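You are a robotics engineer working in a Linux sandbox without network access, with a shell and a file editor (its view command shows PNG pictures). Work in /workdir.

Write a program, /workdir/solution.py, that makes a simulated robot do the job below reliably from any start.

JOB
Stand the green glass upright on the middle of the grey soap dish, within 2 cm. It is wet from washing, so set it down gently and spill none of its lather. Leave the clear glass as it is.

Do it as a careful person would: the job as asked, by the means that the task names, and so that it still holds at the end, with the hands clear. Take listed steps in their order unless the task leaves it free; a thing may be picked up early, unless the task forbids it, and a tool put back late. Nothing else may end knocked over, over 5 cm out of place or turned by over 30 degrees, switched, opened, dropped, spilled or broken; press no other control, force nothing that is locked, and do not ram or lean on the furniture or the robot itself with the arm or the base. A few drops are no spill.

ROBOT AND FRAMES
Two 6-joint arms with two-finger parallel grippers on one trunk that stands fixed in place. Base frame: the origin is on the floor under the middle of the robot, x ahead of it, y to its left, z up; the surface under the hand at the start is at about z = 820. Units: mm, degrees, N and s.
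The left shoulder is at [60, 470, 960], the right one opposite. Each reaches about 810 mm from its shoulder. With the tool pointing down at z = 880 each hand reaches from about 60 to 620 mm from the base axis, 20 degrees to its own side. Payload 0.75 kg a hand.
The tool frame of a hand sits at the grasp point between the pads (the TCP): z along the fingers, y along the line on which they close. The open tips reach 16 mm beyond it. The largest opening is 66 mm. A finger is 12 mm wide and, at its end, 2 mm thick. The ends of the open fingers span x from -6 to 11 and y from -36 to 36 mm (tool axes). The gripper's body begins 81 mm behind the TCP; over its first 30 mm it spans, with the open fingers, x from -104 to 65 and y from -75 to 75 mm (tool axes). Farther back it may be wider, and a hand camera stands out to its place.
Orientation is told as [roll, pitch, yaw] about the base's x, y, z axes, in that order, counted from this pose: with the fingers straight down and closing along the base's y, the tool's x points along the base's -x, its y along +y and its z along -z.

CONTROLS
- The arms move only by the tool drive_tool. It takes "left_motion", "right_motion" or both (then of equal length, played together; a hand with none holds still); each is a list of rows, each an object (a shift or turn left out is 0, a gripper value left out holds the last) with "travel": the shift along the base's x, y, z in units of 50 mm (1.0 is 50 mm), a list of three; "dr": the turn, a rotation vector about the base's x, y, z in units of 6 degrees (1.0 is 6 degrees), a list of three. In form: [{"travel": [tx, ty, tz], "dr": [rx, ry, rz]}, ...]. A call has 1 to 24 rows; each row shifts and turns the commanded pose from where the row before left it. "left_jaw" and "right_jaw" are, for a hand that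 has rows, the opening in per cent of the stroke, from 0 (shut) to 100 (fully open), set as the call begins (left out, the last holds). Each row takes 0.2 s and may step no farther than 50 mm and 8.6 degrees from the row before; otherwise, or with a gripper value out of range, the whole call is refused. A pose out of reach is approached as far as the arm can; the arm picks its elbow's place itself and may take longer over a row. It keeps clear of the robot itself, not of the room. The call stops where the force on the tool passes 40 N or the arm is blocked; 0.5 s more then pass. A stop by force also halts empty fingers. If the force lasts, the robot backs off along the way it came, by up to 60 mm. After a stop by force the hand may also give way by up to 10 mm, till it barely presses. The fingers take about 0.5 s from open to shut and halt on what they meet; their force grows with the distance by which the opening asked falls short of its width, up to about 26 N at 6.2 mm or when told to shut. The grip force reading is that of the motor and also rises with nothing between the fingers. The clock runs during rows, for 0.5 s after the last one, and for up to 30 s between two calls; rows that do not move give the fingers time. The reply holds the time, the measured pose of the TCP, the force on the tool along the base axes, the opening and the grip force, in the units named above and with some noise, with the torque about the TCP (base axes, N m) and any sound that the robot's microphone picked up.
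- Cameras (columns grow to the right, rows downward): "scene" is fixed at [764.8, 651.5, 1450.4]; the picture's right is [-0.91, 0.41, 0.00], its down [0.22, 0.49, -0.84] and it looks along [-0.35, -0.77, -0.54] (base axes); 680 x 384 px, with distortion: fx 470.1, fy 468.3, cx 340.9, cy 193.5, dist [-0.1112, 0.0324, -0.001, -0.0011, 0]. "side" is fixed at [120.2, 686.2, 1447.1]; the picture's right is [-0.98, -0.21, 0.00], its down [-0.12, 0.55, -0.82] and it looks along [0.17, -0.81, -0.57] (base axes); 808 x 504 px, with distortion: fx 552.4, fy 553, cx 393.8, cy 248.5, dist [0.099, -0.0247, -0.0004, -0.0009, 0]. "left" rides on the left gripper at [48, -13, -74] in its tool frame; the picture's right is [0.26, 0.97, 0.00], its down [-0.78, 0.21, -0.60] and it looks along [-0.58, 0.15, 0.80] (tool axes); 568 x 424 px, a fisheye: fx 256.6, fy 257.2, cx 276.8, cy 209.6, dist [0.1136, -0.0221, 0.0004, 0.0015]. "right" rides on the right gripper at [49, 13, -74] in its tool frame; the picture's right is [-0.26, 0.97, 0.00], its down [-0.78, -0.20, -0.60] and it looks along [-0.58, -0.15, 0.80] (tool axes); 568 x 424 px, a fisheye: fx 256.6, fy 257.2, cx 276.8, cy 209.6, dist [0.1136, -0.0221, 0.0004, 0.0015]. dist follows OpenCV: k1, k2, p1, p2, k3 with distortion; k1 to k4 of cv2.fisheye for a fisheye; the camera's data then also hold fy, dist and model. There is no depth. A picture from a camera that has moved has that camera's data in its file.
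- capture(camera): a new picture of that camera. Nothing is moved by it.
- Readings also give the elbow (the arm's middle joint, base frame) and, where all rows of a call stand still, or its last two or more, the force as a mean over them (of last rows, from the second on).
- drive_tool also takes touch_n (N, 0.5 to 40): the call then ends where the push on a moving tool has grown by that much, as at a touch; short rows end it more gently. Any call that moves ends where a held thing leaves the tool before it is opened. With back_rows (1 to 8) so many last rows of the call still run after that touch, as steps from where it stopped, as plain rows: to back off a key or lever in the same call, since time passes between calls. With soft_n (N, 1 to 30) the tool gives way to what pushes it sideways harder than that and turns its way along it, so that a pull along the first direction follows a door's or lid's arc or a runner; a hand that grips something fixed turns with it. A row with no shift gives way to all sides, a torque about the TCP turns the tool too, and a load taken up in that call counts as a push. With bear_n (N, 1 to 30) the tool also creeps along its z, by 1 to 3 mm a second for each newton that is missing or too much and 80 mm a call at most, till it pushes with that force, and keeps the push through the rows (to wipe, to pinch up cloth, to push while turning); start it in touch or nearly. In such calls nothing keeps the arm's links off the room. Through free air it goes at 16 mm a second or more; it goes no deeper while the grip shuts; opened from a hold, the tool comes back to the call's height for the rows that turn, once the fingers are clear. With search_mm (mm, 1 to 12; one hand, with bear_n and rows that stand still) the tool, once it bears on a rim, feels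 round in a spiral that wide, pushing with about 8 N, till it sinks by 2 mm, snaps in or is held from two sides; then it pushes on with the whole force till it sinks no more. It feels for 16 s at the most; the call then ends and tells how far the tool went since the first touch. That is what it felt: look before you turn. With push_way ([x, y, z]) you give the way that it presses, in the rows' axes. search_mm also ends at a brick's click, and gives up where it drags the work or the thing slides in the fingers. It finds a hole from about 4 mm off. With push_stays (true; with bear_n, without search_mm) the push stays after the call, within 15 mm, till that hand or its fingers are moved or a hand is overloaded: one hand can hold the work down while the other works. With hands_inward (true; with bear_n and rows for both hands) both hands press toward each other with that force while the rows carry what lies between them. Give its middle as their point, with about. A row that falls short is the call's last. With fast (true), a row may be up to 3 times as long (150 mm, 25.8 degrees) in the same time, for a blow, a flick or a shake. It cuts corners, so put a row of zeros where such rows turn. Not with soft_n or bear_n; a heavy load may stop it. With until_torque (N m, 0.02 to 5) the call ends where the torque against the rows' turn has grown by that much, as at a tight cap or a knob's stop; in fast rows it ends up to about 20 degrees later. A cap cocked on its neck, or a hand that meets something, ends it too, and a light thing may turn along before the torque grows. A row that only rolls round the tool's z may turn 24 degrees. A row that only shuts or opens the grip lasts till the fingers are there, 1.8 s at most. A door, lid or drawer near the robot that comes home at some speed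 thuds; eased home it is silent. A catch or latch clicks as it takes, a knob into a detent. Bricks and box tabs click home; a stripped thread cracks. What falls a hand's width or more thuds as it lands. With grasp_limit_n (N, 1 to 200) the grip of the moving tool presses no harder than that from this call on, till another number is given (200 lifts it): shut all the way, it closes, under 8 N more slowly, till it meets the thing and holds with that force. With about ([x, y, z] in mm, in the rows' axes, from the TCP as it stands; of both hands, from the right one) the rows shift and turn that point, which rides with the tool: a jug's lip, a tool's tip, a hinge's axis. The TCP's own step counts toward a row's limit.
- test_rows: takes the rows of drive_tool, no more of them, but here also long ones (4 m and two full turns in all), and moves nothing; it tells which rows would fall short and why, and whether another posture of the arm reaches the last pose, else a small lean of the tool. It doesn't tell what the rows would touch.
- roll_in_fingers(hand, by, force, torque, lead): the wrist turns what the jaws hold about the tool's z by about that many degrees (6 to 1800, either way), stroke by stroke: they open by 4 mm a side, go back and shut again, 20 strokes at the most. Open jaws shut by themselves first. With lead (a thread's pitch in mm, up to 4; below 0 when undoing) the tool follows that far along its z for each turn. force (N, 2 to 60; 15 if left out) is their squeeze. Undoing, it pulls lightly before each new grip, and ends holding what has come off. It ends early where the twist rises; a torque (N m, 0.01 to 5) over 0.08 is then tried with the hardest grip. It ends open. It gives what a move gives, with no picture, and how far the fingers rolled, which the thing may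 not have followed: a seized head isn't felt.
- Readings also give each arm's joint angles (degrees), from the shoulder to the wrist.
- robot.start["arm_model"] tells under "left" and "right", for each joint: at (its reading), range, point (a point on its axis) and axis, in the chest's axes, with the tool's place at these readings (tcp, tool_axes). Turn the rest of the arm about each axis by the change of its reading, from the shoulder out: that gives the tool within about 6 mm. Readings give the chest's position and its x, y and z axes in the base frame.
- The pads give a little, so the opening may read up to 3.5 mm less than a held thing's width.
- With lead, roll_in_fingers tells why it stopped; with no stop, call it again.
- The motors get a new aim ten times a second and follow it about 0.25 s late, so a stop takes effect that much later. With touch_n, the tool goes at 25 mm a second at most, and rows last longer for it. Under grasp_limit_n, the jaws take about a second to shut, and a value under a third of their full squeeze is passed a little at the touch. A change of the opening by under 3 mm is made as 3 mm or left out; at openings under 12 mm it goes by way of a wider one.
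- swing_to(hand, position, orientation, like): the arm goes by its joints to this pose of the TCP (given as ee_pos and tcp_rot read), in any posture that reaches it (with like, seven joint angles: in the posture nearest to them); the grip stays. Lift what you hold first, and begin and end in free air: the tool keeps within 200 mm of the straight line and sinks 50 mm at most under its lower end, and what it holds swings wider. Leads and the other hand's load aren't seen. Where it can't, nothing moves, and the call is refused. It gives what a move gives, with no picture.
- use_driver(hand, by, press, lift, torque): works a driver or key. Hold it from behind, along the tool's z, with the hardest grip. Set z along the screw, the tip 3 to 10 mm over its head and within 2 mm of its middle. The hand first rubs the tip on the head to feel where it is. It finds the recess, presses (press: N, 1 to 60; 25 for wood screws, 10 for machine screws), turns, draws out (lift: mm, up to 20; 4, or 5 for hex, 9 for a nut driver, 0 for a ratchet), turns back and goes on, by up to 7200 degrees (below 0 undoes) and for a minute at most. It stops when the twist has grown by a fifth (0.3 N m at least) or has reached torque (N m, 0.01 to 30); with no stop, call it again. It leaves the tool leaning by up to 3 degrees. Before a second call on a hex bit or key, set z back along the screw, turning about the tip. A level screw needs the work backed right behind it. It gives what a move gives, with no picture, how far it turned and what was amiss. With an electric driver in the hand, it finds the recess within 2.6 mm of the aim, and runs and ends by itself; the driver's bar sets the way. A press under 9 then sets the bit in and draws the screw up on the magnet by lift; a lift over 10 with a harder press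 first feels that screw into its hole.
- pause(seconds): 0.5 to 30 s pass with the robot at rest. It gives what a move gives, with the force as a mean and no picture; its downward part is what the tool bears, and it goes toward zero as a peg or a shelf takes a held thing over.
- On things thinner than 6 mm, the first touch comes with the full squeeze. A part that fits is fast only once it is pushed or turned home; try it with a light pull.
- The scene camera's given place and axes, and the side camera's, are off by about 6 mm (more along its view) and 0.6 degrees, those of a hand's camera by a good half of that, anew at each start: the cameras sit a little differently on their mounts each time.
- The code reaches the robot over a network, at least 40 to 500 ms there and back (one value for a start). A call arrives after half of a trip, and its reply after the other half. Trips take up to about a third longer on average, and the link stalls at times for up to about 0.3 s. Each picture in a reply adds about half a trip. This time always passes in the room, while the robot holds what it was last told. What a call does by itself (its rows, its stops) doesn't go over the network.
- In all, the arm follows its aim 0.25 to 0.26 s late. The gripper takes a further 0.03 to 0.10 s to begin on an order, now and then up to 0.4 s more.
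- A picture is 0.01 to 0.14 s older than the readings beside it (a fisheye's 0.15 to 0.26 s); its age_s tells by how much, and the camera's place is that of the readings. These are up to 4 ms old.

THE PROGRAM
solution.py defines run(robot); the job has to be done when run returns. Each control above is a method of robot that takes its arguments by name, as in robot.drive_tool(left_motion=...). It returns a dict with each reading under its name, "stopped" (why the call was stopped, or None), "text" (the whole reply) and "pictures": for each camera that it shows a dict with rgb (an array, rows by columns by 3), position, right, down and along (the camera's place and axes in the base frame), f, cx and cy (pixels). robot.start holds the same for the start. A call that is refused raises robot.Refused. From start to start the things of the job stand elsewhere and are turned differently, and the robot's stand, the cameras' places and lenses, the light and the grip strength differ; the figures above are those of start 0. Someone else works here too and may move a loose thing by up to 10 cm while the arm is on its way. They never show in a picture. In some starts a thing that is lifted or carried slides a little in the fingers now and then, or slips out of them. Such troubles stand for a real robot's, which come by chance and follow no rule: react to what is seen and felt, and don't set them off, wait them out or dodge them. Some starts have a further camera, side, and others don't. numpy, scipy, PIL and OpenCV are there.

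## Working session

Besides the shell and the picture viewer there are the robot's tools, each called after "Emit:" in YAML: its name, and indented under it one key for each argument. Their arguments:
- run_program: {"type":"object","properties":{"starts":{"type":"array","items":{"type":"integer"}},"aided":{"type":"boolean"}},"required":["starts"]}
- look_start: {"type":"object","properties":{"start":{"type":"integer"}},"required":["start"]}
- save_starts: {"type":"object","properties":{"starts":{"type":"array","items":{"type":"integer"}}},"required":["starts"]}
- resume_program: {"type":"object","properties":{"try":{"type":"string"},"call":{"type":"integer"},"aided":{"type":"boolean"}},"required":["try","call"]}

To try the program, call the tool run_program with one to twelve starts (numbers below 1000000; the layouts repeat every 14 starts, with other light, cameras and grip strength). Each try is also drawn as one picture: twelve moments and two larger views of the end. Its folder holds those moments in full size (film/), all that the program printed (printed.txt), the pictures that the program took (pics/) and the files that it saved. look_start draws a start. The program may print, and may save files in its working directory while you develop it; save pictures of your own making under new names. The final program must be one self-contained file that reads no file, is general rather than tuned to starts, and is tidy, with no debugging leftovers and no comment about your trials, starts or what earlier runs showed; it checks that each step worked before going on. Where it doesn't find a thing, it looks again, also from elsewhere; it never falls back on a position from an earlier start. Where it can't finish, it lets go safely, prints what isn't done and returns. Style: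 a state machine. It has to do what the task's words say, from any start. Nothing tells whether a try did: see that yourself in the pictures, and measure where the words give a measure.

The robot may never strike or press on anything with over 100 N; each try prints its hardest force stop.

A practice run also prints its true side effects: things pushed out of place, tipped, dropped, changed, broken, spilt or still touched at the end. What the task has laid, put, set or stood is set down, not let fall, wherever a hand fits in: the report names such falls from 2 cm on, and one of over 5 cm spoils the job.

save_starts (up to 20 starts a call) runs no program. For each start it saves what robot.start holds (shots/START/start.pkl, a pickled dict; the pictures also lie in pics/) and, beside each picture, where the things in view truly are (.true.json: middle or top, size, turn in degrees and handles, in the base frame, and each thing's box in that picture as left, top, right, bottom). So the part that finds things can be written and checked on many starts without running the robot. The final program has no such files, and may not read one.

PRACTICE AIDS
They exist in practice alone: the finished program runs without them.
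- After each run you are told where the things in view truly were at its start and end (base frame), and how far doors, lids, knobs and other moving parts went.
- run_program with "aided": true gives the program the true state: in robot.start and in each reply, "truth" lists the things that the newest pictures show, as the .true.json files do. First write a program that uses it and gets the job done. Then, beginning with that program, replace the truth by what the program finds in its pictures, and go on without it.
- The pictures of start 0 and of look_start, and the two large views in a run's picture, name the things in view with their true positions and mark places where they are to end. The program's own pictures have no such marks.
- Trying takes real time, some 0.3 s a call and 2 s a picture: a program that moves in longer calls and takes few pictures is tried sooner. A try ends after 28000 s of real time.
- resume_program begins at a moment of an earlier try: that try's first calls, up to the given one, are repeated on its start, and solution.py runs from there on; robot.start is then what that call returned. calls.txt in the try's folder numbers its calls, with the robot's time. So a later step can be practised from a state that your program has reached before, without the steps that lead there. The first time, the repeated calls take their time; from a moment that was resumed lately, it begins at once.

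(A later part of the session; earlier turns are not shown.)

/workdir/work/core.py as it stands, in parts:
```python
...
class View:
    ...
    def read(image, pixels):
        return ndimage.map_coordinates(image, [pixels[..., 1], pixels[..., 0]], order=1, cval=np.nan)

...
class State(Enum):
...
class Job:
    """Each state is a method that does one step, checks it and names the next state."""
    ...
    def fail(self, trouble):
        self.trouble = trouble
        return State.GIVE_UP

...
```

Emit:
run_program:
  starts: [1,3,4,8,10,12]
  aided: true

```text
start 1: the program ran to its end; ended at 86 s after 58 calls; force stops 0; side effects: none; picture: runs/026_start1/film.png
truly, at the start (base frame, mm): glass middle [686.0, -400.0, 857.0], turned 21.0 degrees; soap dish middle [320.0, 156.0, 832.0], turned 82.0 degrees; microfibre cloth middle [534.0, -427.0, 827.0], its own corners [[467.0, -348.0, 821.0], [465.0, -361.0, 823.0], [461.0, -359.0, 827.0], [472.0, -351.0, 831.0]], 27% lying open; white lid middle [585.0, 445.0, 1030.0], turned -60.0 degrees; water bottle middle [585.0, 445.0, 926.0], turned -60.0 degrees
truly, at the end (base frame, mm): glass middle [318.0, 155.0, 867.0], turned 86.0 degrees; soap dish middle [320.0, 156.0, 832.0], turned 83.0 degrees; white lid middle [585.0, 445.0, 1030.0], turned -60.0 degrees; water bottle middle [585.0, 445.0, 926.0], turned -60.0 degrees; microfibre cloth middle [534.0, -427.0, 827.0], its own corners [[467.0, -348.0, 821.0], [465.0, -361.0, 823.0], [461.0, -359.0, 827.0], [472.0, -351.0, 831.0]], 27% lying open; dish soap pump middle [673.0, 499.0, 991.0], slid to -0.0 (shut 0.0, open 15.0); top right drawer middle [431.0, 420.0, 664.0], slid to 0.0 (shut 0.0, open 380.0); notice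 card middle [477.0, -620.0, 820.0], turned -90.0 degrees
truly, parts that move: dish soap pump slides from 0 (shut) to 15 (open) mm: -0 at the start, -0 to -0 on the way, -0 at the end; top right drawer slides from 0 (shut) to 380 (open) mm: 0 at the start, 0 to 0 on the way, 0 at the end; foam soap pump slides from 0 (shut) to 15 (open) mm: -0 at the start, -0 to -0 on the way, -0 at the end; socket lid turns from 0 (shut) to 100 (open) degrees: -0 at the start, -0 to -0 on the way, -0 at the end; tap lever turns from 0 (shut) to 25 (open) degrees: -0 at the start, -0 to -0 on the way, -0 at the end; temperature lever turns from -45 (shut) to 45 (open) degrees: -3 at the start, -3 to -3 on the way, -3 at the end; drain stopper turns from 0 (shut) to 90 (open) degrees: 90 at the start, 90 to 90 on the way, 90 at the end
offset (-60, -60, 0) (70, -60, 0)
The green glass stands on the soap dish, 2 mm from its middle.

start 3: the program ran to its end; ended at 101 s after 61 calls; force stops 0; side effects: none; picture: runs/026_start3/film.png
truly, at the start (base frame, mm): glass middle [710.0, -373.0, 857.0], turned 57.0 degrees; soap dish middle [340.0, 200.0, 832.0], turned 180.0 degrees; microfibre cloth middle [534.0, -427.0, 827.0], its own corners [[467.0, -348.0, 821.0], [465.0, -361.0, 823.0], [461.0, -359.0, 827.0], [472.0, -351.0, 831.0]], 27% lying open; white lid middle [585.0, 445.0, 1030.0], turned -60.0 degrees; water bottle middle [585.0, 445.0, 926.0], turned -60.0 degrees
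truly, at the end (base frame, mm): glass middle [340.0, 198.0, 867.0], turned 123.0 degrees; soap dish middle [340.0, 200.0, 832.0], turned 180.0 degrees; white lid middle [585.0, 445.0, 1030.0], turned -60.0 degrees; water bottle middle [585.0, 445.0, 926.0], turned -60.0 degrees; microfibre cloth middle [534.0, -427.0, 827.0], its own corners [[467.0, -348.0, 821.0], [465.0, -361.0, 823.0], [461.0, -359.0, 827.0], [472.0, -351.0, 831.0]], 27% lying open; dish soap pump middle [673.0, 499.0, 991.0], slid to -0.0 (shut 0.0, open 15.0); top right drawer middle [431.0, 420.0, 664.0], slid to 0.0 (shut 0.0, open 380.0); notice card middle [477.0, -620.0, 820.0], turned -90.0 degrees
truly, parts that move: dish soap pump slides from 0 (shut) to 15 (open) mm: -0 at the start, -0 to -0 on the way, -0 at the end; top right drawer slides from 0 (shut) to 380 (open) mm: 0 at the start, 0 to 0 on the way, 0 at the end; foam soap pump slides from 0 (shut) to 15 (open) mm: -0 at the start, -0 to -0 on the way, -0 at the end; tap lever turns from 0 (shut) to 25 (open) degrees: -0 at the start, -0 to -0 on the way, -0 at the end; drain stopper turns from 0 (shut) to 90 (open) degrees: 90 at the start, 90 to 90 on the way, 90 at the end; temperature lever turns from -45 (shut) to 45 (open) degrees: -3 at the start, -3 to -3 on the way, -3 at the end; socket lid turns from 0 (shut) to 100 (open) degrees: -0 at the start, -0 to -0 on the way, -0 at the end
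offset (-65, 65, 0) (-65, 65, 0)
The green glass stands on the soap dish, 2 mm from its middle.

start 4: the program ran to its end; ended at 100 s after 67 calls; force stops 0; side effects: none; picture: runs/026_start4/film.png
truly, at the start (base frame, mm): glass middle [682.0, -403.0, 857.0], turned 62.0 degrees; soap dish middle [322.0, 171.0, 832.0], turned 70.0 degrees; microfibre cloth middle [534.0, -427.0, 827.0], its own corners [[467.0, -348.0, 821.0], [465.0, -361.0, 823.0], [461.0, -359.0, 827.0], [472.0, -351.0, 831.0]], 27% lying open
truly, at the end (base frame, mm): glass middle [318.0, 171.0, 867.0], turned 114.0 degrees; soap dish middle [322.0, 171.0, 832.0], turned 71.0 degrees; white lid middle [585.0, 445.0, 1030.0], turned -60.0 degrees; water bottle middle [585.0, 445.0, 926.0], turned -60.0 degrees; microfibre cloth middle [534.0, -427.0, 827.0], its own corners [[467.0, -348.0, 821.0], [465.0, -361.0, 823.0], [461.0, -359.0, 827.0], [472.0, -351.0, 831.0]], 27% lying open; dish soap pump middle [673.0, 499.0, 991.0], slid to -0.0 (shut 0.0, open 15.0); top right drawer middle [431.0, 420.0, 664.0], slid to 0.0 (shut 0.0, open 380.0); notice card middle [477.0, -620.0, 820.0], turned -90.0 degrees
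truly, parts that move: top right drawer slides from 0 (shut) to 380 (open) mm: 0 at the start, 0 to 0 on the way, 0 at the end; foam soap pump slides from 0 (shut) to 15 (open) mm: -0 at the start, -0 to -0 on the way, -0 at the end; socket lid turns from 0 (shut) to 100 (open) degrees: -0 at the start, -0 to -0 on the way, -0 at the end; drain stopper turns from 0 (shut) to 90 (open) degrees: 90 at the start, 90 to 90 on the way, 90 at the end; tap lever turns from 0 (shut) to 25 (open) degrees: -0 at the start, -0 to -0 on the way, -0 at the end; temperature lever turns from -45 (shut) to 45 (open) degrees: -3 at the start, -3 to -3 on the way, -3 at the end; dish soap pump slides from 0 (shut) to 15 (open) mm: -0 at the start, -0 to -0 on the way, -0 at the end
offset (-65, 65, 0) (-65, 65, 0)
The green glass stands on the soap dish, 2 mm from its middle.

start 8: the program ran to its end; ended at 106 s after 64 calls; force stops 0; side effects: none; picture: runs/026_start8/film.png
truly, at the start (base frame, mm): glass middle [673.0, -403.0, 857.0], turned 102.0 degrees; soap dish middle [327.0, 234.0, 832.0], turned 24.0 degrees; microfibre cloth middle [534.0, -427.0, 827.0], its own corners [[467.0, -348.0, 821.0], [465.0, -361.0, 823.0], [461.0, -359.0, 827.0], [472.0, -351.0, 831.0]], 27% lying open
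truly, at the end (base frame, mm): glass middle [324.0, 232.0, 867.0], turned 150.0 degrees; soap dish middle [327.0, 234.0, 832.0], turned 24.0 degrees; white lid middle [585.0, 445.0, 1030.0], turned -60.0 degrees; water bottle middle [585.0, 445.0, 926.0], turned -60.0 degrees; microfibre cloth middle [534.0, -427.0, 827.0], its own corners [[467.0, -348.0, 821.0], [465.0, -361.0, 823.0], [461.0, -359.0, 827.0], [472.0, -351.0, 831.0]], 27% lying open; dish soap pump middle [673.0, 499.0, 991.0], slid to -0.0 (shut 0.0, open 15.0); top right drawer middle [431.0, 420.0, 664.0], slid to 0.0 (shut 0.0, open 380.0); notice card middle [477.0, -620.0, 820.0], turned -90.0 degrees
truly, parts that move: dish soap pump slides from 0 (shut) to 15 (open) mm: -0 at the start, -0 to -0 on the way, -0 at the end; foam soap pump slides from 0 (shut) to 15 (open) mm: -0 at the start, -0 to -0 on the way, -0 at the end; socket lid turns from 0 (shut) to 100 (open) degrees: -0 at the start, -0 to -0 on the way, -0 at the end; drain stopper turns from 0 (shut) to 90 (open) degrees: 90 at the start, 90 to 90 on the way, 90 at the end; tap lever turns from 0 (shut) to 25 (open) degrees: -0 at the start, -0 to -0 on the way, -0 at the end; temperature lever turns from -45 (shut) to 45 (open) degrees: -3 at the start, -3 to -3 on the way, -3 at the end; top right drawer slides from 0 (shut) to 380 (open) mm: 0 at the start, 0 to 0 on the way, 0 at the end
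offset (-65, 65, 0) (-65, 65, 0)
The green glass stands on the soap dish, 3 mm from its middle.

start 10: the program ran to its end; ended at 97 s after 52 calls; force stops 0; side effects: none; picture: runs/026_start10/film.png
truly, at the start (base frame, mm): glass middle [690.0, -383.0, 857.0], turned -103.0 degrees; soap dish middle [338.0, 235.0, 832.0], turned -33.0 degrees; microfibre cloth middle [534.0, -427.0, 827.0], its own corners [[467.0, -348.0, 821.0], [465.0, -361.0, 823.0], [461.0, -359.0, 827.0], [472.0, -351.0, 831.0]], 27% lying open; water bottle middle [585.0, 445.0, 926.0], turned -60.0 degrees
truly, at the end (base frame, mm): glass middle [343.0, 237.0, 867.0], turned -43.0 degrees; soap dish middle [338.0, 235.0, 832.0], turned -33.0 degrees; white lid middle [585.0, 445.0, 1030.0], turned -60.0 degrees; water bottle middle [585.0, 445.0, 926.0], turned -60.0 degrees; microfibre cloth middle [534.0, -427.0, 827.0], its own corners [[467.0, -348.0, 821.0], [465.0, -361.0, 823.0], [461.0, -359.0, 827.0], [472.0, -351.0, 831.0]], 27% lying open; dish soap pump middle [673.0, 499.0, 991.0], slid to -0.0 (shut 0.0, open 15.0); top right drawer middle [431.0, 420.0, 664.0], slid to 0.0 (shut 0.0, open 380.0); notice card middle [477.0, -620.0, 820.0], turned -90.0 degrees
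truly, parts that move: dish soap pump slides from 0 (shut) to 15 (open) mm: -0 at the start, -0 to -0 on the way, -0 at the end; top right drawer slides from 0 (shut) to 380 (open) mm: 0 at the start, 0 to 0 on the way, 0 at the end; foam soap pump slides from 0 (shut) to 15 (open) mm: -0 at the start, -0 to -0 on the way, -0 at the end; socket lid turns from 0 (shut) to 100 (open) degrees: -0 at the start, -0 to -0 on the way, -0 at the end; drain stopper turns from 0 (shut) to 90 (open) degrees: 90 at the start, 90 to 90 on the way, 90 at the end; tap lever turns from 0 (shut) to 25 (open) degrees: -0 at the start, -0 to -0 on the way, -0 at the end; temperature lever turns from -45 (shut) to 45 (open) degrees: -3 at the start, -3 to -3 on the way, -3 at the end; brown hair clip wing turns from 0 (shut) to 50 (open) degrees: -0 at the start, -0 to -0 on the way, -0 at the end
offset (-85, 20, 0) (90, 20, 0)
The green glass stands on the soap dish, 6 mm from its middle.

start 12: the program ran to its end; ended at 99 s after 60 calls; force stops 0; side effects: none; picture: runs/026_start12/film.png
truly, at the start (base frame, mm): glass middle [667.0, -365.0, 857.0], turned -92.0 degrees; soap dish middle [297.0, 150.0, 832.0], turned -27.0 degrees; microfibre cloth middle [534.0, -427.0, 827.0], its own corners [[467.0, -348.0, 821.0], [465.0, -361.0, 823.0], [461.0, -359.0, 827.0], [472.0, -351.0, 831.0]], 27% lying open
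truly, at the end (base frame, mm): glass middle [299.0, 147.0, 867.0], turned -40.0 degrees; soap dish middle [297.0, 150.0, 832.0], turned -27.0 degrees; white lid middle [585.0, 445.0, 1030.0], turned -60.0 degrees; water bottle middle [585.0, 445.0, 926.0], turned -60.0 degrees; microfibre cloth middle [534.0, -427.0, 827.0], its own corners [[467.0, -348.0, 821.0], [465.0, -361.0, 823.0], [461.0, -359.0, 827.0], [472.0, -351.0, 831.0]], 27% lying open; dish soap pump middle [673.0, 499.0, 991.0], slid to -0.0 (shut 0.0, open 15.0); top right drawer middle [431.0, 420.0, 664.0], slid to 0.0 (shut 0.0, open 380.0); notice card middle [477.0, -620.0, 820.0], turned -90.0 degrees
truly, parts that move: dish soap pump slides from 0 (shut) to 15 (open) mm: -0 at the start, -0 to -0 on the way, -0 at the end; top right drawer slides from 0 (shut) to 380 (open) mm: 0 at the start, 0 to 0 on the way, 0 at the end; foam soap pump slides from 0 (shut) to 15 (open) mm: -0 at the start, -0 to -0 on the way, -0 at the end; socket lid turns from 0 (shut) to 100 (open) degrees: -0 at the start, -0 to -0 on the way, -0 at the end; drain stopper turns from 0 (shut) to 90 (open) degrees: 90 at the start, 90 to 90 on the way, 90 at the end; tap lever turns from 0 (shut) to 25 (open) degrees: -0 at the start, -0 to -0 on the way, -0 at the end; temperature lever turns from -45 (shut) to 45 (open) degrees: -3 at the start, -3 to -3 on the way, -3 at the end
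offset (-85, 20, 0) (90, 20, 0)
The green glass stands on the soap dish, 4 mm from its middle.
```

```bash
cd /workdir/work; cat core.py dev.py > ../solution.py; cat >> ../solution.py <<'E'

_survey = Job.survey
def _blind_survey(self):
    s = _survey(self)
    print("survey", s, self.glass and self.glass.rim, self.dish)
    return State.SEARCH if self.visits[State.SURVEY] <= 4 else s
Job.survey = _blind_survey
_align = Job.align
def _align2(self):
    if self.for_dish and not self.visits[State.GIVE_UP]:
        return self.fail("this is a test")
    return _align(self)
Job.align = _align2
E
```

```text
(no output)
```

Emit:
run_program:
  starts: [0,10]
  aided: true

```text
start 0: the program ran to its end; ended at 119 s after 80 calls; force stops 0; side effects: none; picture: runs/027_start0/film.png
truly, at the start (base frame, mm): glass middle [694.0, -426.0, 857.0], turned -161.0 degrees; soap dish middle [301.0, 194.0, 832.0], turned -100.0 degrees; microfibre cloth middle [534.0, -477.0, 827.0], its own corners [[467.0, -398.0, 821.0], [465.0, -411.0, 823.0], [461.0, -409.0, 827.0], [472.0, -401.0, 831.0]], 27% lying open; glass middle [685.0, -558.0, 862.0], turned -90.0 degrees; notice card middle [477.0, -670.0, 820.0], turned -90.0 degrees; white lid middle [585.0, 395.0, 1030.0], turned -60.0 degrees; water bottle middle [585.0, 395.0, 926.0], turned -60.0 degrees
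truly, at the end (base frame, mm): glass middle [379.0, -8.0, 857.0], turned -106.0 degrees; soap dish middle [301.0, 194.0, 832.0], turned -100.0 degrees; white lid middle [585.0, 395.0, 1030.0], turned -60.0 degrees; water bottle middle [585.0, 395.0, 926.0], turned -60.0 degrees; microfibre cloth middle [534.0, -477.0, 827.0], its own corners [[467.0, -398.0, 821.0], [465.0, -411.0, 823.0], [461.0, -409.0, 827.0], [472.0, -401.0, 831.0]], 27% lying open; paper bag middle [572.0, 597.0, 881.0]; dish soap bottle middle [675.0, 455.0, 889.0], turned -70.0 degrees
truly, parts that move: dish soap pump slides from 0 (shut) to 15 (open) mm: -0 at the start, -0 to -0 on the way, -0 at the end; top right drawer slides from 0 (shut) to 380 (open) mm: 0 at the start, 0 to 0 on the way, 0 at the end; brown hair clip wing turns from 0 (shut) to 50 (open) degrees: -0 at the start, -0 to -0 on the way, -0 at the end; tap lever turns from 0 (shut) to 25 (open) degrees: -0 at the start, -0 to -0 on the way, -0 at the end; temperature lever turns from -45 (shut) to 45 (open) degrees: -3 at the start, -3 to -3 on the way, -3 at the end; foam soap pump slides from 0 (shut) to 15 (open) mm: -0 at the start, -0 to -0 on the way, -0 at the end; socket lid turns from 0 (shut) to 100 (open) degrees: -0 at the start, -0 to -0 on the way, -0 at the end; drain stopper turns from 0 (shut) to 90 (open) degrees: 90 at the start, 90 to 90 on the way, 90 at the end
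survey State.PLAN [ 696. -424.  895.] [306. 194. 844.]
survey State.PLAN [ 702. -418.  895.] [306. 194. 844.]
survey State.PLAN [ 702. -424.  895.] [306. 194. 844.]
survey State.PLAN [ 702. -430.  895.] [306. 200. 844.]
survey State.PLAN [ 702. -424.  895.] [306. 194. 844.]
Not done: the green glass isn't known to stand on the soap dish, as this is a test.

start 10: the program ran to its end; ended at 132 s after 76 calls; force stops 0; side effects: none; picture: runs/027_start10/film.png
truly, at the start (base frame, mm): glass middle [690.0, -383.0, 857.0], turned -103.0 degrees; soap dish middle [338.0, 235.0, 832.0], turned -33.0 degrees; microfibre cloth middle [534.0, -427.0, 827.0], its own corners [[467.0, -348.0, 821.0], [465.0, -361.0, 823.0], [461.0, -359.0, 827.0], [472.0, -351.0, 831.0]], 27% lying open; water bottle middle [585.0, 445.0, 926.0], turned -60.0 degrees
truly, at the end (base frame, mm): glass middle [387.0, 5.0, 857.0], turned -59.0 degrees; soap dish middle [338.0, 235.0, 832.0], turned -33.0 degrees; white lid middle [585.0, 445.0, 1030.0], turned -60.0 degrees; microfibre cloth middle [534.0, -427.0, 827.0], its own corners [[467.0, -348.0, 821.0], [465.0, -361.0, 823.0], [461.0, -359.0, 827.0], [472.0, -351.0, 831.0]], 27% lying open; water bottle middle [585.0, 445.0, 926.0], turned -60.0 degrees; dish soap pump middle [673.0, 499.0, 991.0], slid to -0.0 (shut 0.0, open 15.0); notice card middle [477.0, -620.0, 820.0], turned -90.0 degrees; top right drawer middle [431.0, 420.0, 664.0], slid to 0.0 (shut 0.0, open 380.0)
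truly, parts that move: dish soap pump slides from 0 (shut) to 15 (open) mm: -0 at the start, -0 to -0 on the way, -0 at the end; brown hair clip wing turns from 0 (shut) to 50 (open) degrees: -0 at the start, -0 to -0 on the way, -0 at the end; tap lever turns from 0 (shut) to 25 (open) degrees: -0 at the start, -0 to -0 on the way, -0 at the end; top right drawer slides from 0 (shut) to 380 (open) mm: 0 at the start, 0 to 0 on the way, 0 at the end; foam soap pump slides from 0 (shut) to 15 (open) mm: -0 at the start, -0 to -0 on the way, -0 at the end; socket lid turns from 0 (shut) to 100 (open) degrees: -0 at the start, -0 to -0 on the way, -0 at the end; temperature lever turns from -45 (shut) to 45 (open) degrees: -3 at the start, -3 to -3 on the way, -3 at the end; drain stopper turns from 0 (shut) to 90 (open) degrees: 90 at the start, 90 to 90 on the way, 90 at the end
survey State.PLAN [ 690. -382.  895.] [342. 236. 844.]
survey State.PLAN [ 690. -382.  895.] [342. 236. 844.]
survey State.PLAN [ 690. -382.  895.] [342. 236. 844.]
survey State.PLAN [ 690. -382.  895.] [348. 236. 844.]
survey State.PLAN [ 690. -388.  895.] [342. 236. 844.]
Not done: the green glass isn't known to stand on the soap dish, as this is a test.
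```

```bash
cd /workdir; cp work/core.py solution.py; python -c "import ast;ast.parse(open('solution.py').read())"; grep -n -i "truth\|pickle\|open(\|trial\b\|start [0-9]" solution.py
```

```text
(no output)
```

Emit:
run_program:
  starts: [72,73,74,75,76,77,78,79,80,81,82,83]
  aided: false

```text
start 72: the program ran to its end; ended at 82 s after 53 calls; force stops 0; side effects: none; picture: runs/028_start72/film.png
truly, at the start (base frame, mm): glass middle [704.0, -426.0, 857.0], turned -179.0 degrees; soap dish middle [402.0, 137.0, 832.0], turned 97.0 degrees; microfibre cloth middle [534.0, -427.0, 827.0], its own corners [[467.0, -348.0, 821.0], [465.0, -361.0, 823.0], [461.0, -359.0, 827.0], [472.0, -351.0, 831.0]], 27% lying open; notice card middle [477.0, -620.0, 820.0], turned -90.0 degrees; glass middle [684.0, -533.0, 862.0], turned -90.0 degrees
truly, at the end (base frame, mm): glass middle [401.0, 136.0, 867.0], turned -102.0 degrees; soap dish middle [402.0, 137.0, 832.0], turned 97.0 degrees; white lid middle [585.0, 445.0, 1030.0], turned -60.0 degrees; microfibre cloth middle [534.0, -427.0, 827.0], its own corners [[467.0, -348.0, 821.0], [465.0, -361.0, 823.0], [461.0, -359.0, 827.0], [472.0, -351.0, 831.0]], 27% lying open; water bottle middle [585.0, 445.0, 926.0], turned -60.0 degrees; dish soap pump middle [673.0, 499.0, 991.0], slid to -0.0 (shut 0.0, open 15.0); notice card middle [477.0, -620.0, 820.0], turned -90.0 degrees
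truly, parts that move: foam soap pump slides from 0 (shut) to 15 (open) mm: -0 at the start, -0 to -0 on the way, -0 at the end; socket lid turns from 0 (shut) to 100 (open) degrees: -0 at the start, -0 to -0 on the way, -0 at the end; tap lever turns from 0 (shut) to 25 (open) degrees: -0 at the start, -0 to -0 on the way, -0 at the end; temperature lever turns from -45 (shut) to 45 (open) degrees: -3 at the start, -3 to -3 on the way, -3 at the end; drain stopper turns from 0 (shut) to 90 (open) degrees: 90 at the start, 90 to 90 on the way, 90 at the end; dish soap pump slides from 0 (shut) to 15 (open) mm: -0 at the start, -0 to -0 on the way, -0 at the end
The green glass stands on the soap dish, 1 mm from its middle.

start 73: the program ran to its end; ended at 174 s after 103 calls; force stops 0; side effects: none; picture: runs/028_start73/film.png
truly, at the start (base frame, mm): glass middle [710.0, -373.0, 857.0], turned 57.0 degrees; soap dish middle [340.0, 200.0, 832.0], turned 180.0 degrees; white lid middle [585.0, 445.0, 1030.0], turned -60.0 degrees; microfibre cloth middle [534.0, -427.0, 827.0], its own corners [[467.0, -348.0, 821.0], [465.0, -361.0, 823.0], [461.0, -359.0, 827.0], [472.0, -351.0, 831.0]], 27% lying open; water bottle middle [585.0, 445.0, 926.0], turned -60.0 degrees
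truly, at the end (base frame, mm): glass middle [340.0, 197.0, 867.0], turned 121.0 degrees; soap dish middle [340.0, 200.0, 832.0], turned 180.0 degrees; white lid middle [585.0, 445.0, 1030.0], turned -60.0 degrees; water bottle middle [585.0, 445.0, 926.0], turned -60.0 degrees; microfibre cloth middle [534.0, -427.0, 827.0], its own corners [[467.0, -348.0, 821.0], [465.0, -361.0, 823.0], [461.0, -359.0, 827.0], [472.0, -351.0, 831.0]], 27% lying open; dish soap pump middle [673.0, 499.0, 991.0], slid to -0.0 (shut 0.0, open 15.0); top right drawer middle [431.0, 420.0, 664.0], slid to 0.0 (shut 0.0, open 380.0); notice card middle [477.0, -620.0, 820.0], turned -90.0 degrees
truly, parts that move: dish soap pump slides from 0 (shut) to 15 (open) mm: -0 at the start, -0 to -0 on the way, -0 at the end; top right drawer slides from 0 (shut) to 380 (open) mm: 0 at the start, 0 to 0 on the way, 0 at the end; tap lever turns from 0 (shut) to 25 (open) degrees: -0 at the start, -0 to -0 on the way, -0 at the end; drain stopper turns from 0 (shut) to 90 (open) degrees: 90 at the start, 90 to 90 on the way, 90 at the end; temperature lever turns from -45 (shut) to 45 (open) degrees: -3 at the start, -3 to -3 on the way, -3 at the end; foam soap pump slides from 0 (shut) to 15 (open) mm: -0 at the start, -0 to -0 on the way, -0 at the end; socket lid turns from 0 (shut) to 100 (open) degrees: -0 at the start, -0 to -0 on the way, -0 at the end
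The green glass stands on the soap dish, 4 mm from its middle.

start 74: the program ran to its end; ended at 138 s after 95 calls; force stops 0; side effects: none; picture: runs/028_start74/film.png
truly, at the start (base frame, mm): glass middle [682.0, -403.0, 857.0], turned 62.0 degrees; soap dish middle [322.0, 171.0, 832.0], turned 70.0 degrees; microfibre cloth middle [534.0, -427.0, 827.0], its own corners [[467.0, -348.0, 821.0], [465.0, -361.0, 823.0], [461.0, -359.0, 827.0], [472.0, -351.0, 831.0]], 27% lying open
truly, at the end (base frame, mm): glass middle [323.0, 167.0, 867.0], turned 119.0 degrees; soap dish middle [322.0, 171.0, 832.0], turned 70.0 degrees; white lid middle [585.0, 445.0, 1030.0], turned -60.0 degrees; water bottle middle [585.0, 445.0, 926.0], turned -60.0 degrees; microfibre cloth middle [534.0, -427.0, 827.0], its own corners [[467.0, -348.0, 821.0], [465.0, -361.0, 823.0], [461.0, -359.0, 827.0], [472.0, -351.0, 831.0]], 27% lying open; dish soap pump middle [673.0, 499.0, 991.0], slid to -0.0 (shut 0.0, open 15.0); top right drawer middle [431.0, 420.0, 664.0], slid to 0.0 (shut 0.0, open 380.0); notice card middle [477.0, -620.0, 820.0], turned -90.0 degrees
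truly, parts that move: dish soap pump slides from 0 (shut) to 15 (open) mm: -0 at the start, -0 to -0 on the way, -0 at the end; top right drawer slides from 0 (shut) to 380 (open) mm: 0 at the start, 0 to 0 on the way, 0 at the end; foam soap pump slides from 0 (shut) to 15 (open) mm: -0 at the start, -0 to -0 on the way, -0 at the end; socket lid turns from 0 (shut) to 100 (open) degrees: -0 at the start, -0 to -0 on the way, -0 at the end; tap lever turns from 0 (shut) to 25 (open) degrees: -0 at the start, -0 to -0 on the way, -0 at the end; temperature lever turns from -45 (shut) to 45 (open) degrees: -3 at the start, -3 to -3 on the way, -3 at the end; drain stopper turns from 0 (shut) to 90 (open) degrees: 90 at the start, 90 to 90 on the way, 90 at the end
The green glass stands on the soap dish, 5 mm from its middle.

start 75: the program ran to its end; ended at 104 s after 54 calls; force stops 0; side effects: none; picture: runs/028_start75/film.png
truly, at the start (base frame, mm): glass middle [671.0, -386.0, 857.0], turned 28.0 degrees; soap dish middle [324.0, 156.0, 832.0], turned 178.0 degrees; microfibre cloth middle [534.0, -427.0, 827.0], its own corners [[467.0, -348.0, 821.0], [465.0, -361.0, 823.0], [461.0, -359.0, 827.0], [472.0, -351.0, 831.0]], 27% lying open
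truly, at the end (base frame, mm): glass middle [321.0, 154.0, 867.0], turned 63.0 degrees; soap dish middle [324.0, 156.0, 832.0], turned 178.0 degrees; white lid middle [585.0, 445.0, 1030.0], turned -60.0 degrees; water bottle middle [585.0, 445.0, 926.0], turned -60.0 degrees; microfibre cloth middle [534.0, -427.0, 827.0], its own corners [[467.0, -348.0, 821.0], [465.0, -361.0, 823.0], [461.0, -359.0, 827.0], [472.0, -351.0, 831.0]], 27% lying open; dish soap pump middle [673.0, 499.0, 991.0], slid to -0.0 (shut 0.0, open 15.0); top right drawer middle [431.0, 420.0, 664.0], slid to 0.0 (shut 0.0, open 380.0); notice card middle [477.0, -620.0, 820.0], turned -90.0 degrees
truly, parts that move: dish soap pump slides from 0 (shut) to 15 (open) mm: -0 at the start, -0 to -0 on the way, -0 at the end; top right drawer slides from 0 (shut) to 380 (open) mm: 0 at the start, 0 to 0 on the way, 0 at the end; foam soap pump slides from 0 (shut) to 15 (open) mm: -0 at the start, -0 to -0 on the way, -0 at the end; socket lid turns from 0 (shut) to 100 (open) degrees: -0 at the start, -0 to -0 on the way, -0 at the end; tap lever turns from 0 (shut) to 25 (open) degrees: -0 at the start, -0 to -0 on the way, -0 at the end; temperature lever turns from -45 (shut) to 45 (open) degrees: -3 at the start, -3 to -3 on the way, -3 at the end; drain stopper turns from 0 (shut) to 90 (open) degrees: 90 at the start, 90 to 90 on the way, 90 at the end
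The green glass stands on the soap dish, 2 mm from its middle.

start 76: the program ran to its end; ended at 153 s after 108 calls; force stops 3, the hardest at 40 N; side effects: none; picture: runs/028_start76/film.png
truly, at the start (base frame, mm): glass middle [786.0, -393.0, 857.0], turned -138.0 degrees; soap dish middle [422.0, 159.0, 832.0], turned -126.0 degrees; water bottle middle [585.0, 445.0, 926.0], turned -60.0 degrees
truly, at the end (base frame, mm): glass middle [432.0, 160.0, 867.0], turned -64.0 degrees; soap dish middle [422.0, 159.0, 832.0], turned -126.0 degrees; white lid middle [585.0, 445.0, 1030.0], turned -60.0 degrees; water bottle middle [585.0, 445.0, 926.0], turned -60.0 degrees; microfibre cloth middle [534.0, -427.0, 827.0], its own corners [[467.0, -348.0, 821.0], [465.0, -361.0, 823.0], [461.0, -359.0, 827.0], [472.0, -351.0, 831.0]], 27% lying open; dish soap pump middle [673.0, 499.0, 991.0], slid to -0.0 (shut 0.0, open 15.0); top right drawer middle [431.0, 420.0, 664.0], slid to 0.0 (shut 0.0, open 380.0); notice card middle [477.0, -620.0, 820.0], turned -90.0 degrees
truly, parts that move: top right drawer slides from 0 (shut) to 380 (open) mm: 0 at the start, 0 to 0 on the way, 0 at the end; tap lever turns from 0 (shut) to 25 (open) degrees: -0 at the start, -0 to -0 on the way, -0 at the end; temperature lever turns from -45 (shut) to 45 (open) degrees: -3 at the start, -3 to -3 on the way, -3 at the end; drain stopper turns from 0 (shut) to 90 (open) degrees: 90 at the start, 90 to 90 on the way, 90 at the end; foam soap pump slides from 0 (shut) to 15 (open) mm: -0 at the start, -0 to -0 on the way, -0 at the end; socket lid turns from 0 (shut) to 100 (open) degrees: -0 at the start, -0 to -0 on the way, -0 at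 the end; dish soap pump slides from 0 (shut) to 15 (open) mm: -0 at the start, -0 to -0 on the way, -0 at the end
The green glass stands on the soap dish, 11 mm from its middle.

start 77: the program ran to its end; ended at 126 s after 81 calls; force stops 0; side effects: none; picture: runs/028_start77/film.png
truly, at the start (base frame, mm): glass middle [734.0, -397.0, 857.0], turned -80.0 degrees; soap dish middle [423.0, 261.0, 832.0], turned -18.0 degrees
truly, at the end (base frame, mm): glass middle [422.0, 260.0, 867.0], turned 10.0 degrees; soap dish middle [423.0, 261.0, 832.0], turned -18.0 degrees; white lid middle [635.0, 445.0, 1030.0], turned -60.0 degrees; water bottle middle [635.0, 445.0, 926.0], turned -60.0 degrees; microfibre cloth middle [584.0, -427.0, 827.0], its own corners [[517.0, -348.0, 821.0], [515.0, -361.0, 823.0], [511.0, -359.0, 827.0], [522.0, -351.0, 831.0]], 27% lying open
truly, parts that move: drain stopper turns from 0 (shut) to 90 (open) degrees: 90 at the start, 90 to 90 on the way, 90 at the end; tap lever turns from 0 (shut) to 25 (open) degrees: -0 at the start, -0 to -0 on the way, -0 at the end; temperature lever turns from -45 (shut) to 45 (open) degrees: -3 at the start, -3 to -3 on the way, -3 at the end; foam soap pump slides from 0 (shut) to 15 (open) mm: -0 at the start, -0 to -0 on the way, -0 at the end; socket lid turns from 0 (shut) to 100 (open) degrees: -0 at the start, -0 to -0 on the way, -0 at the end; top right drawer slides from 0 (shut) to 380 (open) mm: 0 at the start, 0 to 0 on the way, 0 at the end; dish soap pump slides from 0 (shut) to 15 (open) mm: -0 at the start, -0 to -0 on the way, -0 at the end
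The green glass stands on the soap dish, 1 mm from its middle.

start 78: the program ran to its end; ended at 82 s after 57 calls; force stops 0; side effects: none; picture: runs/028_start78/film.png
truly, at the start (base frame, mm): glass middle [673.0, -403.0, 857.0], turned 102.0 degrees; soap dish middle [327.0, 234.0, 832.0], turned 24.0 degrees; microfibre cloth middle [534.0, -427.0, 827.0], its own corners [[467.0, -348.0, 821.0], [465.0, -361.0, 823.0], [461.0, -359.0, 827.0], [472.0, -351.0, 831.0]], 27% lying open; notice card middle [477.0, -620.0, 820.0], turned -90.0 degrees; glass middle [685.0, -514.0, 862.0], turned -90.0 degrees; white lid middle [585.0, 445.0, 1030.0], turned -60.0 degrees; water bottle middle [585.0, 445.0, 926.0], turned -60.0 degrees
truly, at the end (base frame, mm): glass middle [328.0, 235.0, 867.0], turned 175.0 degrees; soap dish middle [327.0, 234.0, 832.0], turned 24.0 degrees; white lid middle [585.0, 445.0, 1030.0], turned -60.0 degrees; water bottle middle [585.0, 445.0, 926.0], turned -60.0 degrees; microfibre cloth middle [534.0, -427.0, 827.0], its own corners [[467.0, -348.0, 821.0], [465.0, -361.0, 823.0], [461.0, -359.0, 827.0], [472.0, -351.0, 831.0]], 27% lying open; dish soap pump middle [673.0, 499.0, 991.0], slid to -0.0 (shut 0.0, open 15.0); top right drawer middle [431.0, 420.0, 664.0], slid to 0.0 (shut 0.0, open 380.0); notice card middle [477.0, -620.0, 820.0], turned -90.0 degrees
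truly, parts that move: dish soap pump slides from 0 (shut) to 15 (open) mm: -0 at the start, -0 to -0 on the way, -0 at the end; top right drawer slides from 0 (shut) to 380 (open) mm: 0 at the start, 0 to 0 on the way, 0 at the end; foam soap pump slides from 0 (shut) to 15 (open) mm: -0 at the start, -0 to -0 on the way, -0 at the end; socket lid turns from 0 (shut) to 100 (open) degrees: -0 at the start, -0 to -0 on the way, -0 at the end; tap lever turns from 0 (shut) to 25 (open) degrees: -0 at the start, -0 to -0 on the way, -0 at the end; temperature lever turns from -45 (shut) to 45 (open) degrees: -3 at the start, -3 to -3 on the way, -3 at the end; drain stopper turns from 0 (shut) to 90 (open) degrees: 90 at the start, 90 to 90 on the way, 90 at the end
The green glass stands on the soap dish, 2 mm from its middle.

start 79: the program ran to its end; ended at 136 s after 73 calls; force stops 0; side effects: none; picture: runs/028_start79/film.png
truly, at the start (base frame, mm): glass middle [761.0, -399.0, 857.0], turned 164.0 degrees; soap dish middle [424.0, 213.0, 832.0], turned 16.0 degrees; microfibre cloth middle [584.0, -427.0, 827.0], its own corners [[517.0, -348.0, 821.0], [515.0, -361.0, 823.0], [511.0, -359.0, 827.0], [522.0, -351.0, 831.0]], 27% lying open; white lid middle [635.0, 445.0, 1030.0], turned -60.0 degrees
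truly, at the end (base frame, mm): glass middle [425.0, 216.0, 867.0], turned -116.0 degrees; soap dish middle [424.0, 213.0, 832.0], turned 16.0 degrees; white lid middle [635.0, 445.0, 1030.0], turned -60.0 degrees; water bottle middle [635.0, 445.0, 926.0], turned -60.0 degrees; microfibre cloth middle [584.0, -427.0, 827.0], its own corners [[517.0, -348.0, 821.0], [515.0, -361.0, 823.0], [511.0, -359.0, 827.0], [522.0, -351.0, 831.0]], 27% lying open
truly, parts that move: drain stopper turns from 0 (shut) to 90 (open) degrees: 90 at the start, 90 to 90 on the way, 90 at the end; tap lever turns from 0 (shut) to 25 (open) degrees: -0 at the start, -0 to -0 on the way, -0 at the end; temperature lever turns from -45 (shut) to 45 (open) degrees: -3 at the start, -3 to -3 on the way, -3 at the end; foam soap pump slides from 0 (shut) to 15 (open) mm: -0 at the start, -0 to -0 on the way, -0 at the end; socket lid turns from 0 (shut) to 100 (open) degrees: -0 at the start, -0 to -0 on the way, -0 at the end; dish soap pump slides from 0 (shut) to 15 (open) mm: -0 at the start, -0 to -0 on the way, -0 at the end
The green glass stands on the soap dish, 4 mm from its middle.

start 80: the program ran to its end; ended at 108 s after 56 calls; force stops 0; side effects: none; picture: runs/028_start80/film.png
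truly, at the start (base frame, mm): glass middle [690.0, -383.0, 857.0], turned -103.0 degrees; soap dish middle [338.0, 235.0, 832.0], turned -33.0 degrees; microfibre cloth middle [534.0, -427.0, 827.0], its own corners [[467.0, -348.0, 821.0], [465.0, -361.0, 823.0], [461.0, -359.0, 827.0], [472.0, -351.0, 831.0]], 27% lying open; drain stopper middle [628.0, -98.0, 669.0], turned to 90.0 degrees (shut 0.0, open 90.0)
truly, at the end (base frame, mm): glass middle [345.0, 240.0, 867.0], turned -43.0 degrees; soap dish middle [338.0, 235.0, 832.0], turned -33.0 degrees; white lid middle [585.0, 445.0, 1030.0], turned -60.0 degrees; water bottle middle [585.0, 445.0, 926.0], turned -60.0 degrees; microfibre cloth middle [534.0, -427.0, 827.0], its own corners [[467.0, -348.0, 821.0], [465.0, -361.0, 823.0], [461.0, -359.0, 827.0], [472.0, -351.0, 831.0]], 27% lying open; dish soap pump middle [673.0, 499.0, 991.0], slid to -0.0 (shut 0.0, open 15.0); top right drawer middle [431.0, 420.0, 664.0], slid to 0.0 (shut 0.0, open 380.0); notice card middle [477.0, -620.0, 820.0], turned -90.0 degrees
truly, parts that move: drain stopper turns from 0 (shut) to 90 (open) degrees: 90 at the start, 90 to 90 on the way, 90 at the end; dish soap pump slides from 0 (shut) to 15 (open) mm: -0 at the start, -0 to -0 on the way, -0 at the end; top right drawer slides from 0 (shut) to 380 (open) mm: 0 at the start, 0 to 0 on the way, 0 at the end; tap lever turns from 0 (shut) to 25 (open) degrees: -0 at the start, -0 to -0 on the way, -0 at the end; temperature lever turns from -45 (shut) to 45 (open) degrees: -3 at the start, -3 to -3 on the way, -3 at the end; foam soap pump slides from 0 (shut) to 15 (open) mm: -0 at the start, -0 to -0 on the way, -0 at the end; socket lid turns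 from 0 (shut) to 100 (open) degrees: -0 at the start, -0 to -0 on the way, -0 at the end
The green glass stands on the soap dish, 9 mm from its middle.

start 81: the program ran to its end; ended at 120 s after 84 calls; force stops 0; side effects: none; picture: runs/028_start81/film.png
truly, at the start (base frame, mm): glass middle [731.0, -375.0, 857.0], turned -164.0 degrees; soap dish middle [305.0, 147.0, 832.0], turned 67.0 degrees; microfibre cloth middle [534.0, -427.0, 827.0], its own corners [[467.0, -348.0, 821.0], [465.0, -361.0, 823.0], [461.0, -359.0, 827.0], [472.0, -351.0, 831.0]], 27% lying open; notice card middle [477.0, -620.0, 820.0], turned -90.0 degrees; water bottle middle [585.0, 445.0, 926.0], turned -60.0 degrees
truly, at the end (base frame, mm): glass middle [311.0, 149.0, 867.0], turned -96.0 degrees; soap dish middle [305.0, 147.0, 832.0], turned 67.0 degrees; white lid middle [585.0, 445.0, 1030.0], turned -60.0 degrees; water bottle middle [585.0, 445.0, 926.0], turned -60.0 degrees; microfibre cloth middle [534.0, -427.0, 827.0], its own corners [[467.0, -348.0, 821.0], [465.0, -361.0, 823.0], [461.0, -359.0, 827.0], [472.0, -351.0, 831.0]], 27% lying open; dish soap pump middle [673.0, 499.0, 991.0], slid to -0.0 (shut 0.0, open 15.0); top right drawer middle [431.0, 420.0, 664.0], slid to 0.0 (shut 0.0, open 380.0); notice card middle [477.0, -620.0, 820.0], turned -90.0 degrees
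truly, parts that move: foam soap pump slides from 0 (shut) to 15 (open) mm: -0 at the start, -0 to -0 on the way, -0 at the end; socket lid turns from 0 (shut) to 100 (open) degrees: -0 at the start, -0 to -0 on the way, -0 at the end; tap lever turns from 0 (shut) to 25 (open) degrees: -0 at the start, -0 to -0 on the way, -0 at the end; temperature lever turns from -45 (shut) to 45 (open) degrees: -3 at the start, -3 to -3 on the way, -3 at the end; drain stopper turns from 0 (shut) to 90 (open) degrees: 90 at the start, 90 to 90 on the way, 90 at the end; dish soap pump slides from 0 (shut) to 15 (open) mm: -0 at the start, -0 to -0 on the way, -0 at the end; top right drawer slides from 0 (shut) to 380 (open) mm: 0 at the start, 0 to 0 on the way, 0 at the end
The green glass stands on the soap dish, 8 mm from its middle.

start 82: the program ran to its end; ended at 87 s after 55 calls; force stops 0; side effects: none; picture: runs/028_start82/film.png
truly, at the start (base frame, mm): glass middle [667.0, -365.0, 857.0], turned -92.0 degrees; soap dish middle [297.0, 150.0, 832.0], turned -27.0 degrees; microfibre cloth middle [534.0, -427.0, 827.0], its own corners [[467.0, -348.0, 821.0], [465.0, -361.0, 823.0], [461.0, -359.0, 827.0], [472.0, -351.0, 831.0]], 27% lying open; notice card middle [477.0, -620.0, 820.0], turned -90.0 degrees; glass middle [684.0, -533.0, 862.0], turned -90.0 degrees
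truly, at the end (base frame, mm): glass middle [297.0, 150.0, 867.0], turned -39.0 degrees; soap dish middle [297.0, 150.0, 832.0], turned -27.0 degrees; white lid middle [585.0, 445.0, 1030.0], turned -60.0 degrees; water bottle middle [585.0, 445.0, 926.0], turned -60.0 degrees; microfibre cloth middle [534.0, -427.0, 827.0], its own corners [[467.0, -348.0, 821.0], [465.0, -361.0, 823.0], [461.0, -359.0, 827.0], [472.0, -351.0, 831.0]], 27% lying open; dish soap pump middle [673.0, 499.0, 991.0], slid to -0.0 (shut 0.0, open 15.0); top right drawer middle [431.0, 420.0, 664.0], slid to 0.0 (shut 0.0, open 380.0); notice card middle [477.0, -620.0, 820.0], turned -90.0 degrees
truly, parts that move: dish soap pump slides from 0 (shut) to 15 (open) mm: -0 at the start, -0 to -0 on the way, -0 at the end; foam soap pump slides from 0 (shut) to 15 (open) mm: -0 at the start, -0 to -0 on the way, -0 at the end; socket lid turns from 0 (shut) to 100 (open) degrees: -0 at the start, -0 to -0 on the way, -0 at the end; tap lever turns from 0 (shut) to 25 (open) degrees: -0 at the start, -0 to -0 on the way, -0 at the end; temperature lever turns from -45 (shut) to 45 (open) degrees: -3 at the start, -3 to -3 on the way, -3 at the end; drain stopper turns from 0 (shut) to 90 (open) degrees: 90 at the start, 90 to 90 on the way, 90 at the end; top right drawer slides from 0 (shut) to 380 (open) mm: 0 at the start, 0 to 0 on the way, 0 at the end
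The green glass stands on the soap dish, 1 mm from its middle.

start 83: the program ran to its end; ended at 131 s after 75 calls; force stops 0; side effects: none; picture: runs/028_start83/film.png
truly, at the start (base frame, mm): glass middle [761.0, -395.0, 857.0], turned -89.0 degrees; soap dish middle [367.0, 212.0, 832.0], turned 107.0 degrees; microfibre cloth middle [534.0, -427.0, 827.0], its own corners [[467.0, -348.0, 821.0], [465.0, -361.0, 823.0], [461.0, -359.0, 827.0], [472.0, -351.0, 831.0]], 27% lying open
truly, at the end (base frame, mm): glass middle [366.0, 209.0, 867.0], turned -4.0 degrees; soap dish middle [367.0, 212.0, 832.0], turned 108.0 degrees; white lid middle [585.0, 445.0, 1030.0], turned -60.0 degrees; water bottle middle [585.0, 445.0, 926.0], turned -60.0 degrees; microfibre cloth middle [534.0, -427.0, 827.0], its own corners [[467.0, -348.0, 821.0], [465.0, -361.0, 823.0], [461.0, -359.0, 827.0], [472.0, -351.0, 831.0]], 27% lying open; dish soap pump middle [673.0, 499.0, 991.0], slid to -0.0 (shut 0.0, open 15.0); notice card middle [477.0, -620.0, 820.0], turned -90.0 degrees
truly, parts that move: dish soap pump slides from 0 (shut) to 15 (open) mm: -0 at the start, -0 to -0 on the way, -0 at the end; top right drawer slides from 0 (shut) to 380 (open) mm: 0 at the start, 0 to 0 on the way, 0 at the end; tap lever turns from 0 (shut) to 25 (open) degrees: -0 at the start, -0 to -0 on the way, -0 at the end; temperature lever turns from -45 (shut) to 45 (open) degrees: -3 at the start, -3 to -3 on the way, -3 at the end; drain stopper turns from 0 (shut) to 90 (open) degrees: 90 at the start, 90 to 90 on the way, 90 at the end; foam soap pump slides from 0 (shut) to 15 (open) mm: -0 at the start, -0 to -0 on the way, -0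 at the end; socket lid turns from 0 (shut) to 100 (open) degrees: -0 at the start, -0 to -0 on the way, -0 at the end
The green glass stands on the soap dish, 3 mm from its middle.
```

```bash
cd /workdir; head -c 900 runs/028_start73/calls.txt; echo; ls runs/028_start73 runs/028_start73/pics | head -60; cat work/calls.py; cat work/rep.py | head -40
```

```text
1 3.9 s drive_tool
2 7.5 s drive_tool
3 11.2 s drive_tool
4 11.6 s capture
5 13.7 s drive_tool
6 14.0 s capture
7 16.4 s drive_tool
8 16.7 s capture
9 19.6 s drive_tool
10 20.0 s capture
11 21.9 s drive_tool
12 24.3 s drive_tool
13 25.6 s drive_tool
14 28.2 s drive_tool
15 28.6 s capture
16 30.8 s drive_tool
17 33.0 s drive_tool
18 34.3 s drive_tool
19 35.5 s drive_tool
20 36.8 s drive_tool
21 38.0 s drive_tool
22 39.3 s drive_tool
23 40.6 s drive_tool
24 41.8 s drive_tool
25 43.1 s drive_tool
26 44.4 s drive_tool
27 45.9 s drive_tool
28 48.5 s drive_tool
29 50.0 s drive_tool
30 50.4 s capture
31 52.5 s drive_tool
32 52.8 s capture
33 55.1 s drive_tool
34 55.5 s capture
35 58.7 s drive_tool
36 59.0 s capture
37 62.1 s drive_tool
38 63.3 s drive_tool
39 66.0 s drive_tool
40 66.3 s capture
41 72.8 s drive_tool
42 73.2 s capture
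43 75.3 s drive_tool
44 77.3 s drive_tool
45 78.6 s drive_tool
runs/028_start73:
calls.txt
film
film.png
pics
printed.txt
solution.py

runs/028_start73/pics:
000_left.json
000_left.png
000_right.json
000_right.png
000_scene.json
000_scene.png
000_side.json
000_side.png
005_right.json
005_right.png
008_right.json
008_right.png
010_right.json
010_right.png
013_right.json
013_right.png
019_right.json
019_right.png
038_right.json
038_right.png
040_right.json
040_right.png
043_right.json
043_right.png
045_right.json
045_right.png
050_right.json
050_right.png
053_right.json
053_right.png
071_left.json
071_left.png
073_left.json
073_left.png
076_left.json
076_left.png
081_left.json
081_left.png
097_left.json
097_left.png
099_left.json
099_left.png
101_left.json
101_left.png
104_left.json
104_left.png
109_left.json
109_left.png
111_left.json
111_left.png
126_left.json
import sys,glob,pickle,numpy as np
np.set_printoptions(precision=1,suppress=True,linewidth=200)
st,log=pickle.load(open(glob.glob(f'/workdir/runs/{sys.argv[1]}*')[0]+'/log.pkl','rb')); last={h:np.array(st[h+'_ee_pos']) for h in('left','right')}
for i,e in enumerate(log,1):
    if e[0]=='drive_tool':
        h='left' if 'left_motion' in e[1] else 'right'; r=e[2]; p=np.array(r[h+'_ee_pos']); rows=e[1][h+'_motion']
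        if int(sys.argv[2])<=i<=int(sys.argv[3]): print(i,r['time_s'],h[0],len(rows),'cmd',50*np.sum([x['travel'] for x in rows],0),'got',p-last[h],'at',p,'F',np.array(r[h+'_contact_force']),'w',r[h+'_gripper_width'],r[h+'_gripper_force'],e[1].get(h+'_jaw',''))
        last={h:np.array(r[h+'_ee_pos']) for h in last}
"""replay the fits of a run with the current core; usage: rep.py RUN [all|none|dish|n,n,..] [scale]"""
import sys,glob,pickle,time; sys.path.insert(0,'/workdir/work')
import core; from core import *; from mont import mont
np.set_printoptions(precision=1,suppress=True)
def fits(run):
    st,log=pickle.load(open(glob.glob(f'/workdir/runs/{run}*')[0]+'/log.pkl','rb'))
    class F: start=st
    arms={h:Arm(F,h) for h in('left','right')}
    for i,e in enumerate(log):
        if e[0]=='capture': pic=list(e[2]['pictures'].values())[0]; k=i+1; tr=e[2].get('truth',[]); h=e[1]['camera']
        if e[0]=='drive_tool':
            for a in arms.values(): a.update(e[2])
        if e[0].startswith('fit_'):
            v=arms[h].view(pic)
            if e[0]=='fit_dish': v.hidden|=np.unpackbits(e[1][1])[:v.hidden.size].reshape(v.hidden.shape)
            yield k,e[0],v,e[1][2],e[1][3],e[2],tr,arms[h]
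def dots(im,v,P,col,r=1):
    for u in v.project(P): cv2.circle(im,(int(round(u[0])),int(round(u[1]))),r,col,-1)
def draw(v,kind,res,guess):
    im=(255*(v.rgb/255.)**0.7).astype(np.uint8); im[cv2.Canny(v.hidden*255,50,100)>0]=(0,160,255)
    if kind=='fit_glass':
        dots(im,v,guess[0]+spokes(guess[1],24)*RIM_RADIUS,(255,255,0))
        if res: dots(im,v,res.rim+spokes(res.axis,40)*RIM_RADIUS,(255,0,0)); dots(im,v,res.rim-res.axis*LATHER_DEPTH+spokes(res.axis,24)*LATHER_RADIUS,(255,0,255))
    elif res is not None: dots(im,v,res[None],(255,0,0),3)
    return im
if __name__=='__main__':
    sel=sys.argv[2]; sc=float(sys.argv[3]) if len(sys.argv)>3 else 0.7; ims=[]
    for run in sys.argv[1].split(','):
      for k,kind,v,guess,reach,old,tr,arm in fits(run):
        if not(sel=='all' or sel=='none' and old is None or sel=='dish' and kind=='fit_dish' or str(k) in sel.split(',')): continue
        res=fit_glass(v,Glass(*guess),reach,Pad(arm.pos+arm.side*arm.rot[:,1]*arm.width/2,-arm.side*arm.rot[:,1]) if arm.width<15 else None) if kind=='fit_glass' else fit_dish(v,guess,reach)
        im=cv2.resize(draw(v,kind,res,guess),None,fx=sc,fy=sc,interpolation=cv2.INTER_AREA); cv2.putText(im,f'{run[:3]} {k}',(3,15),0,0.5,(255,255,0),1); ims.append(im)
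    mont(ims[:16],max(1,int(1700/ims[0].shape[1])),'/workdir/work/o.png'); print(len(ims))
```

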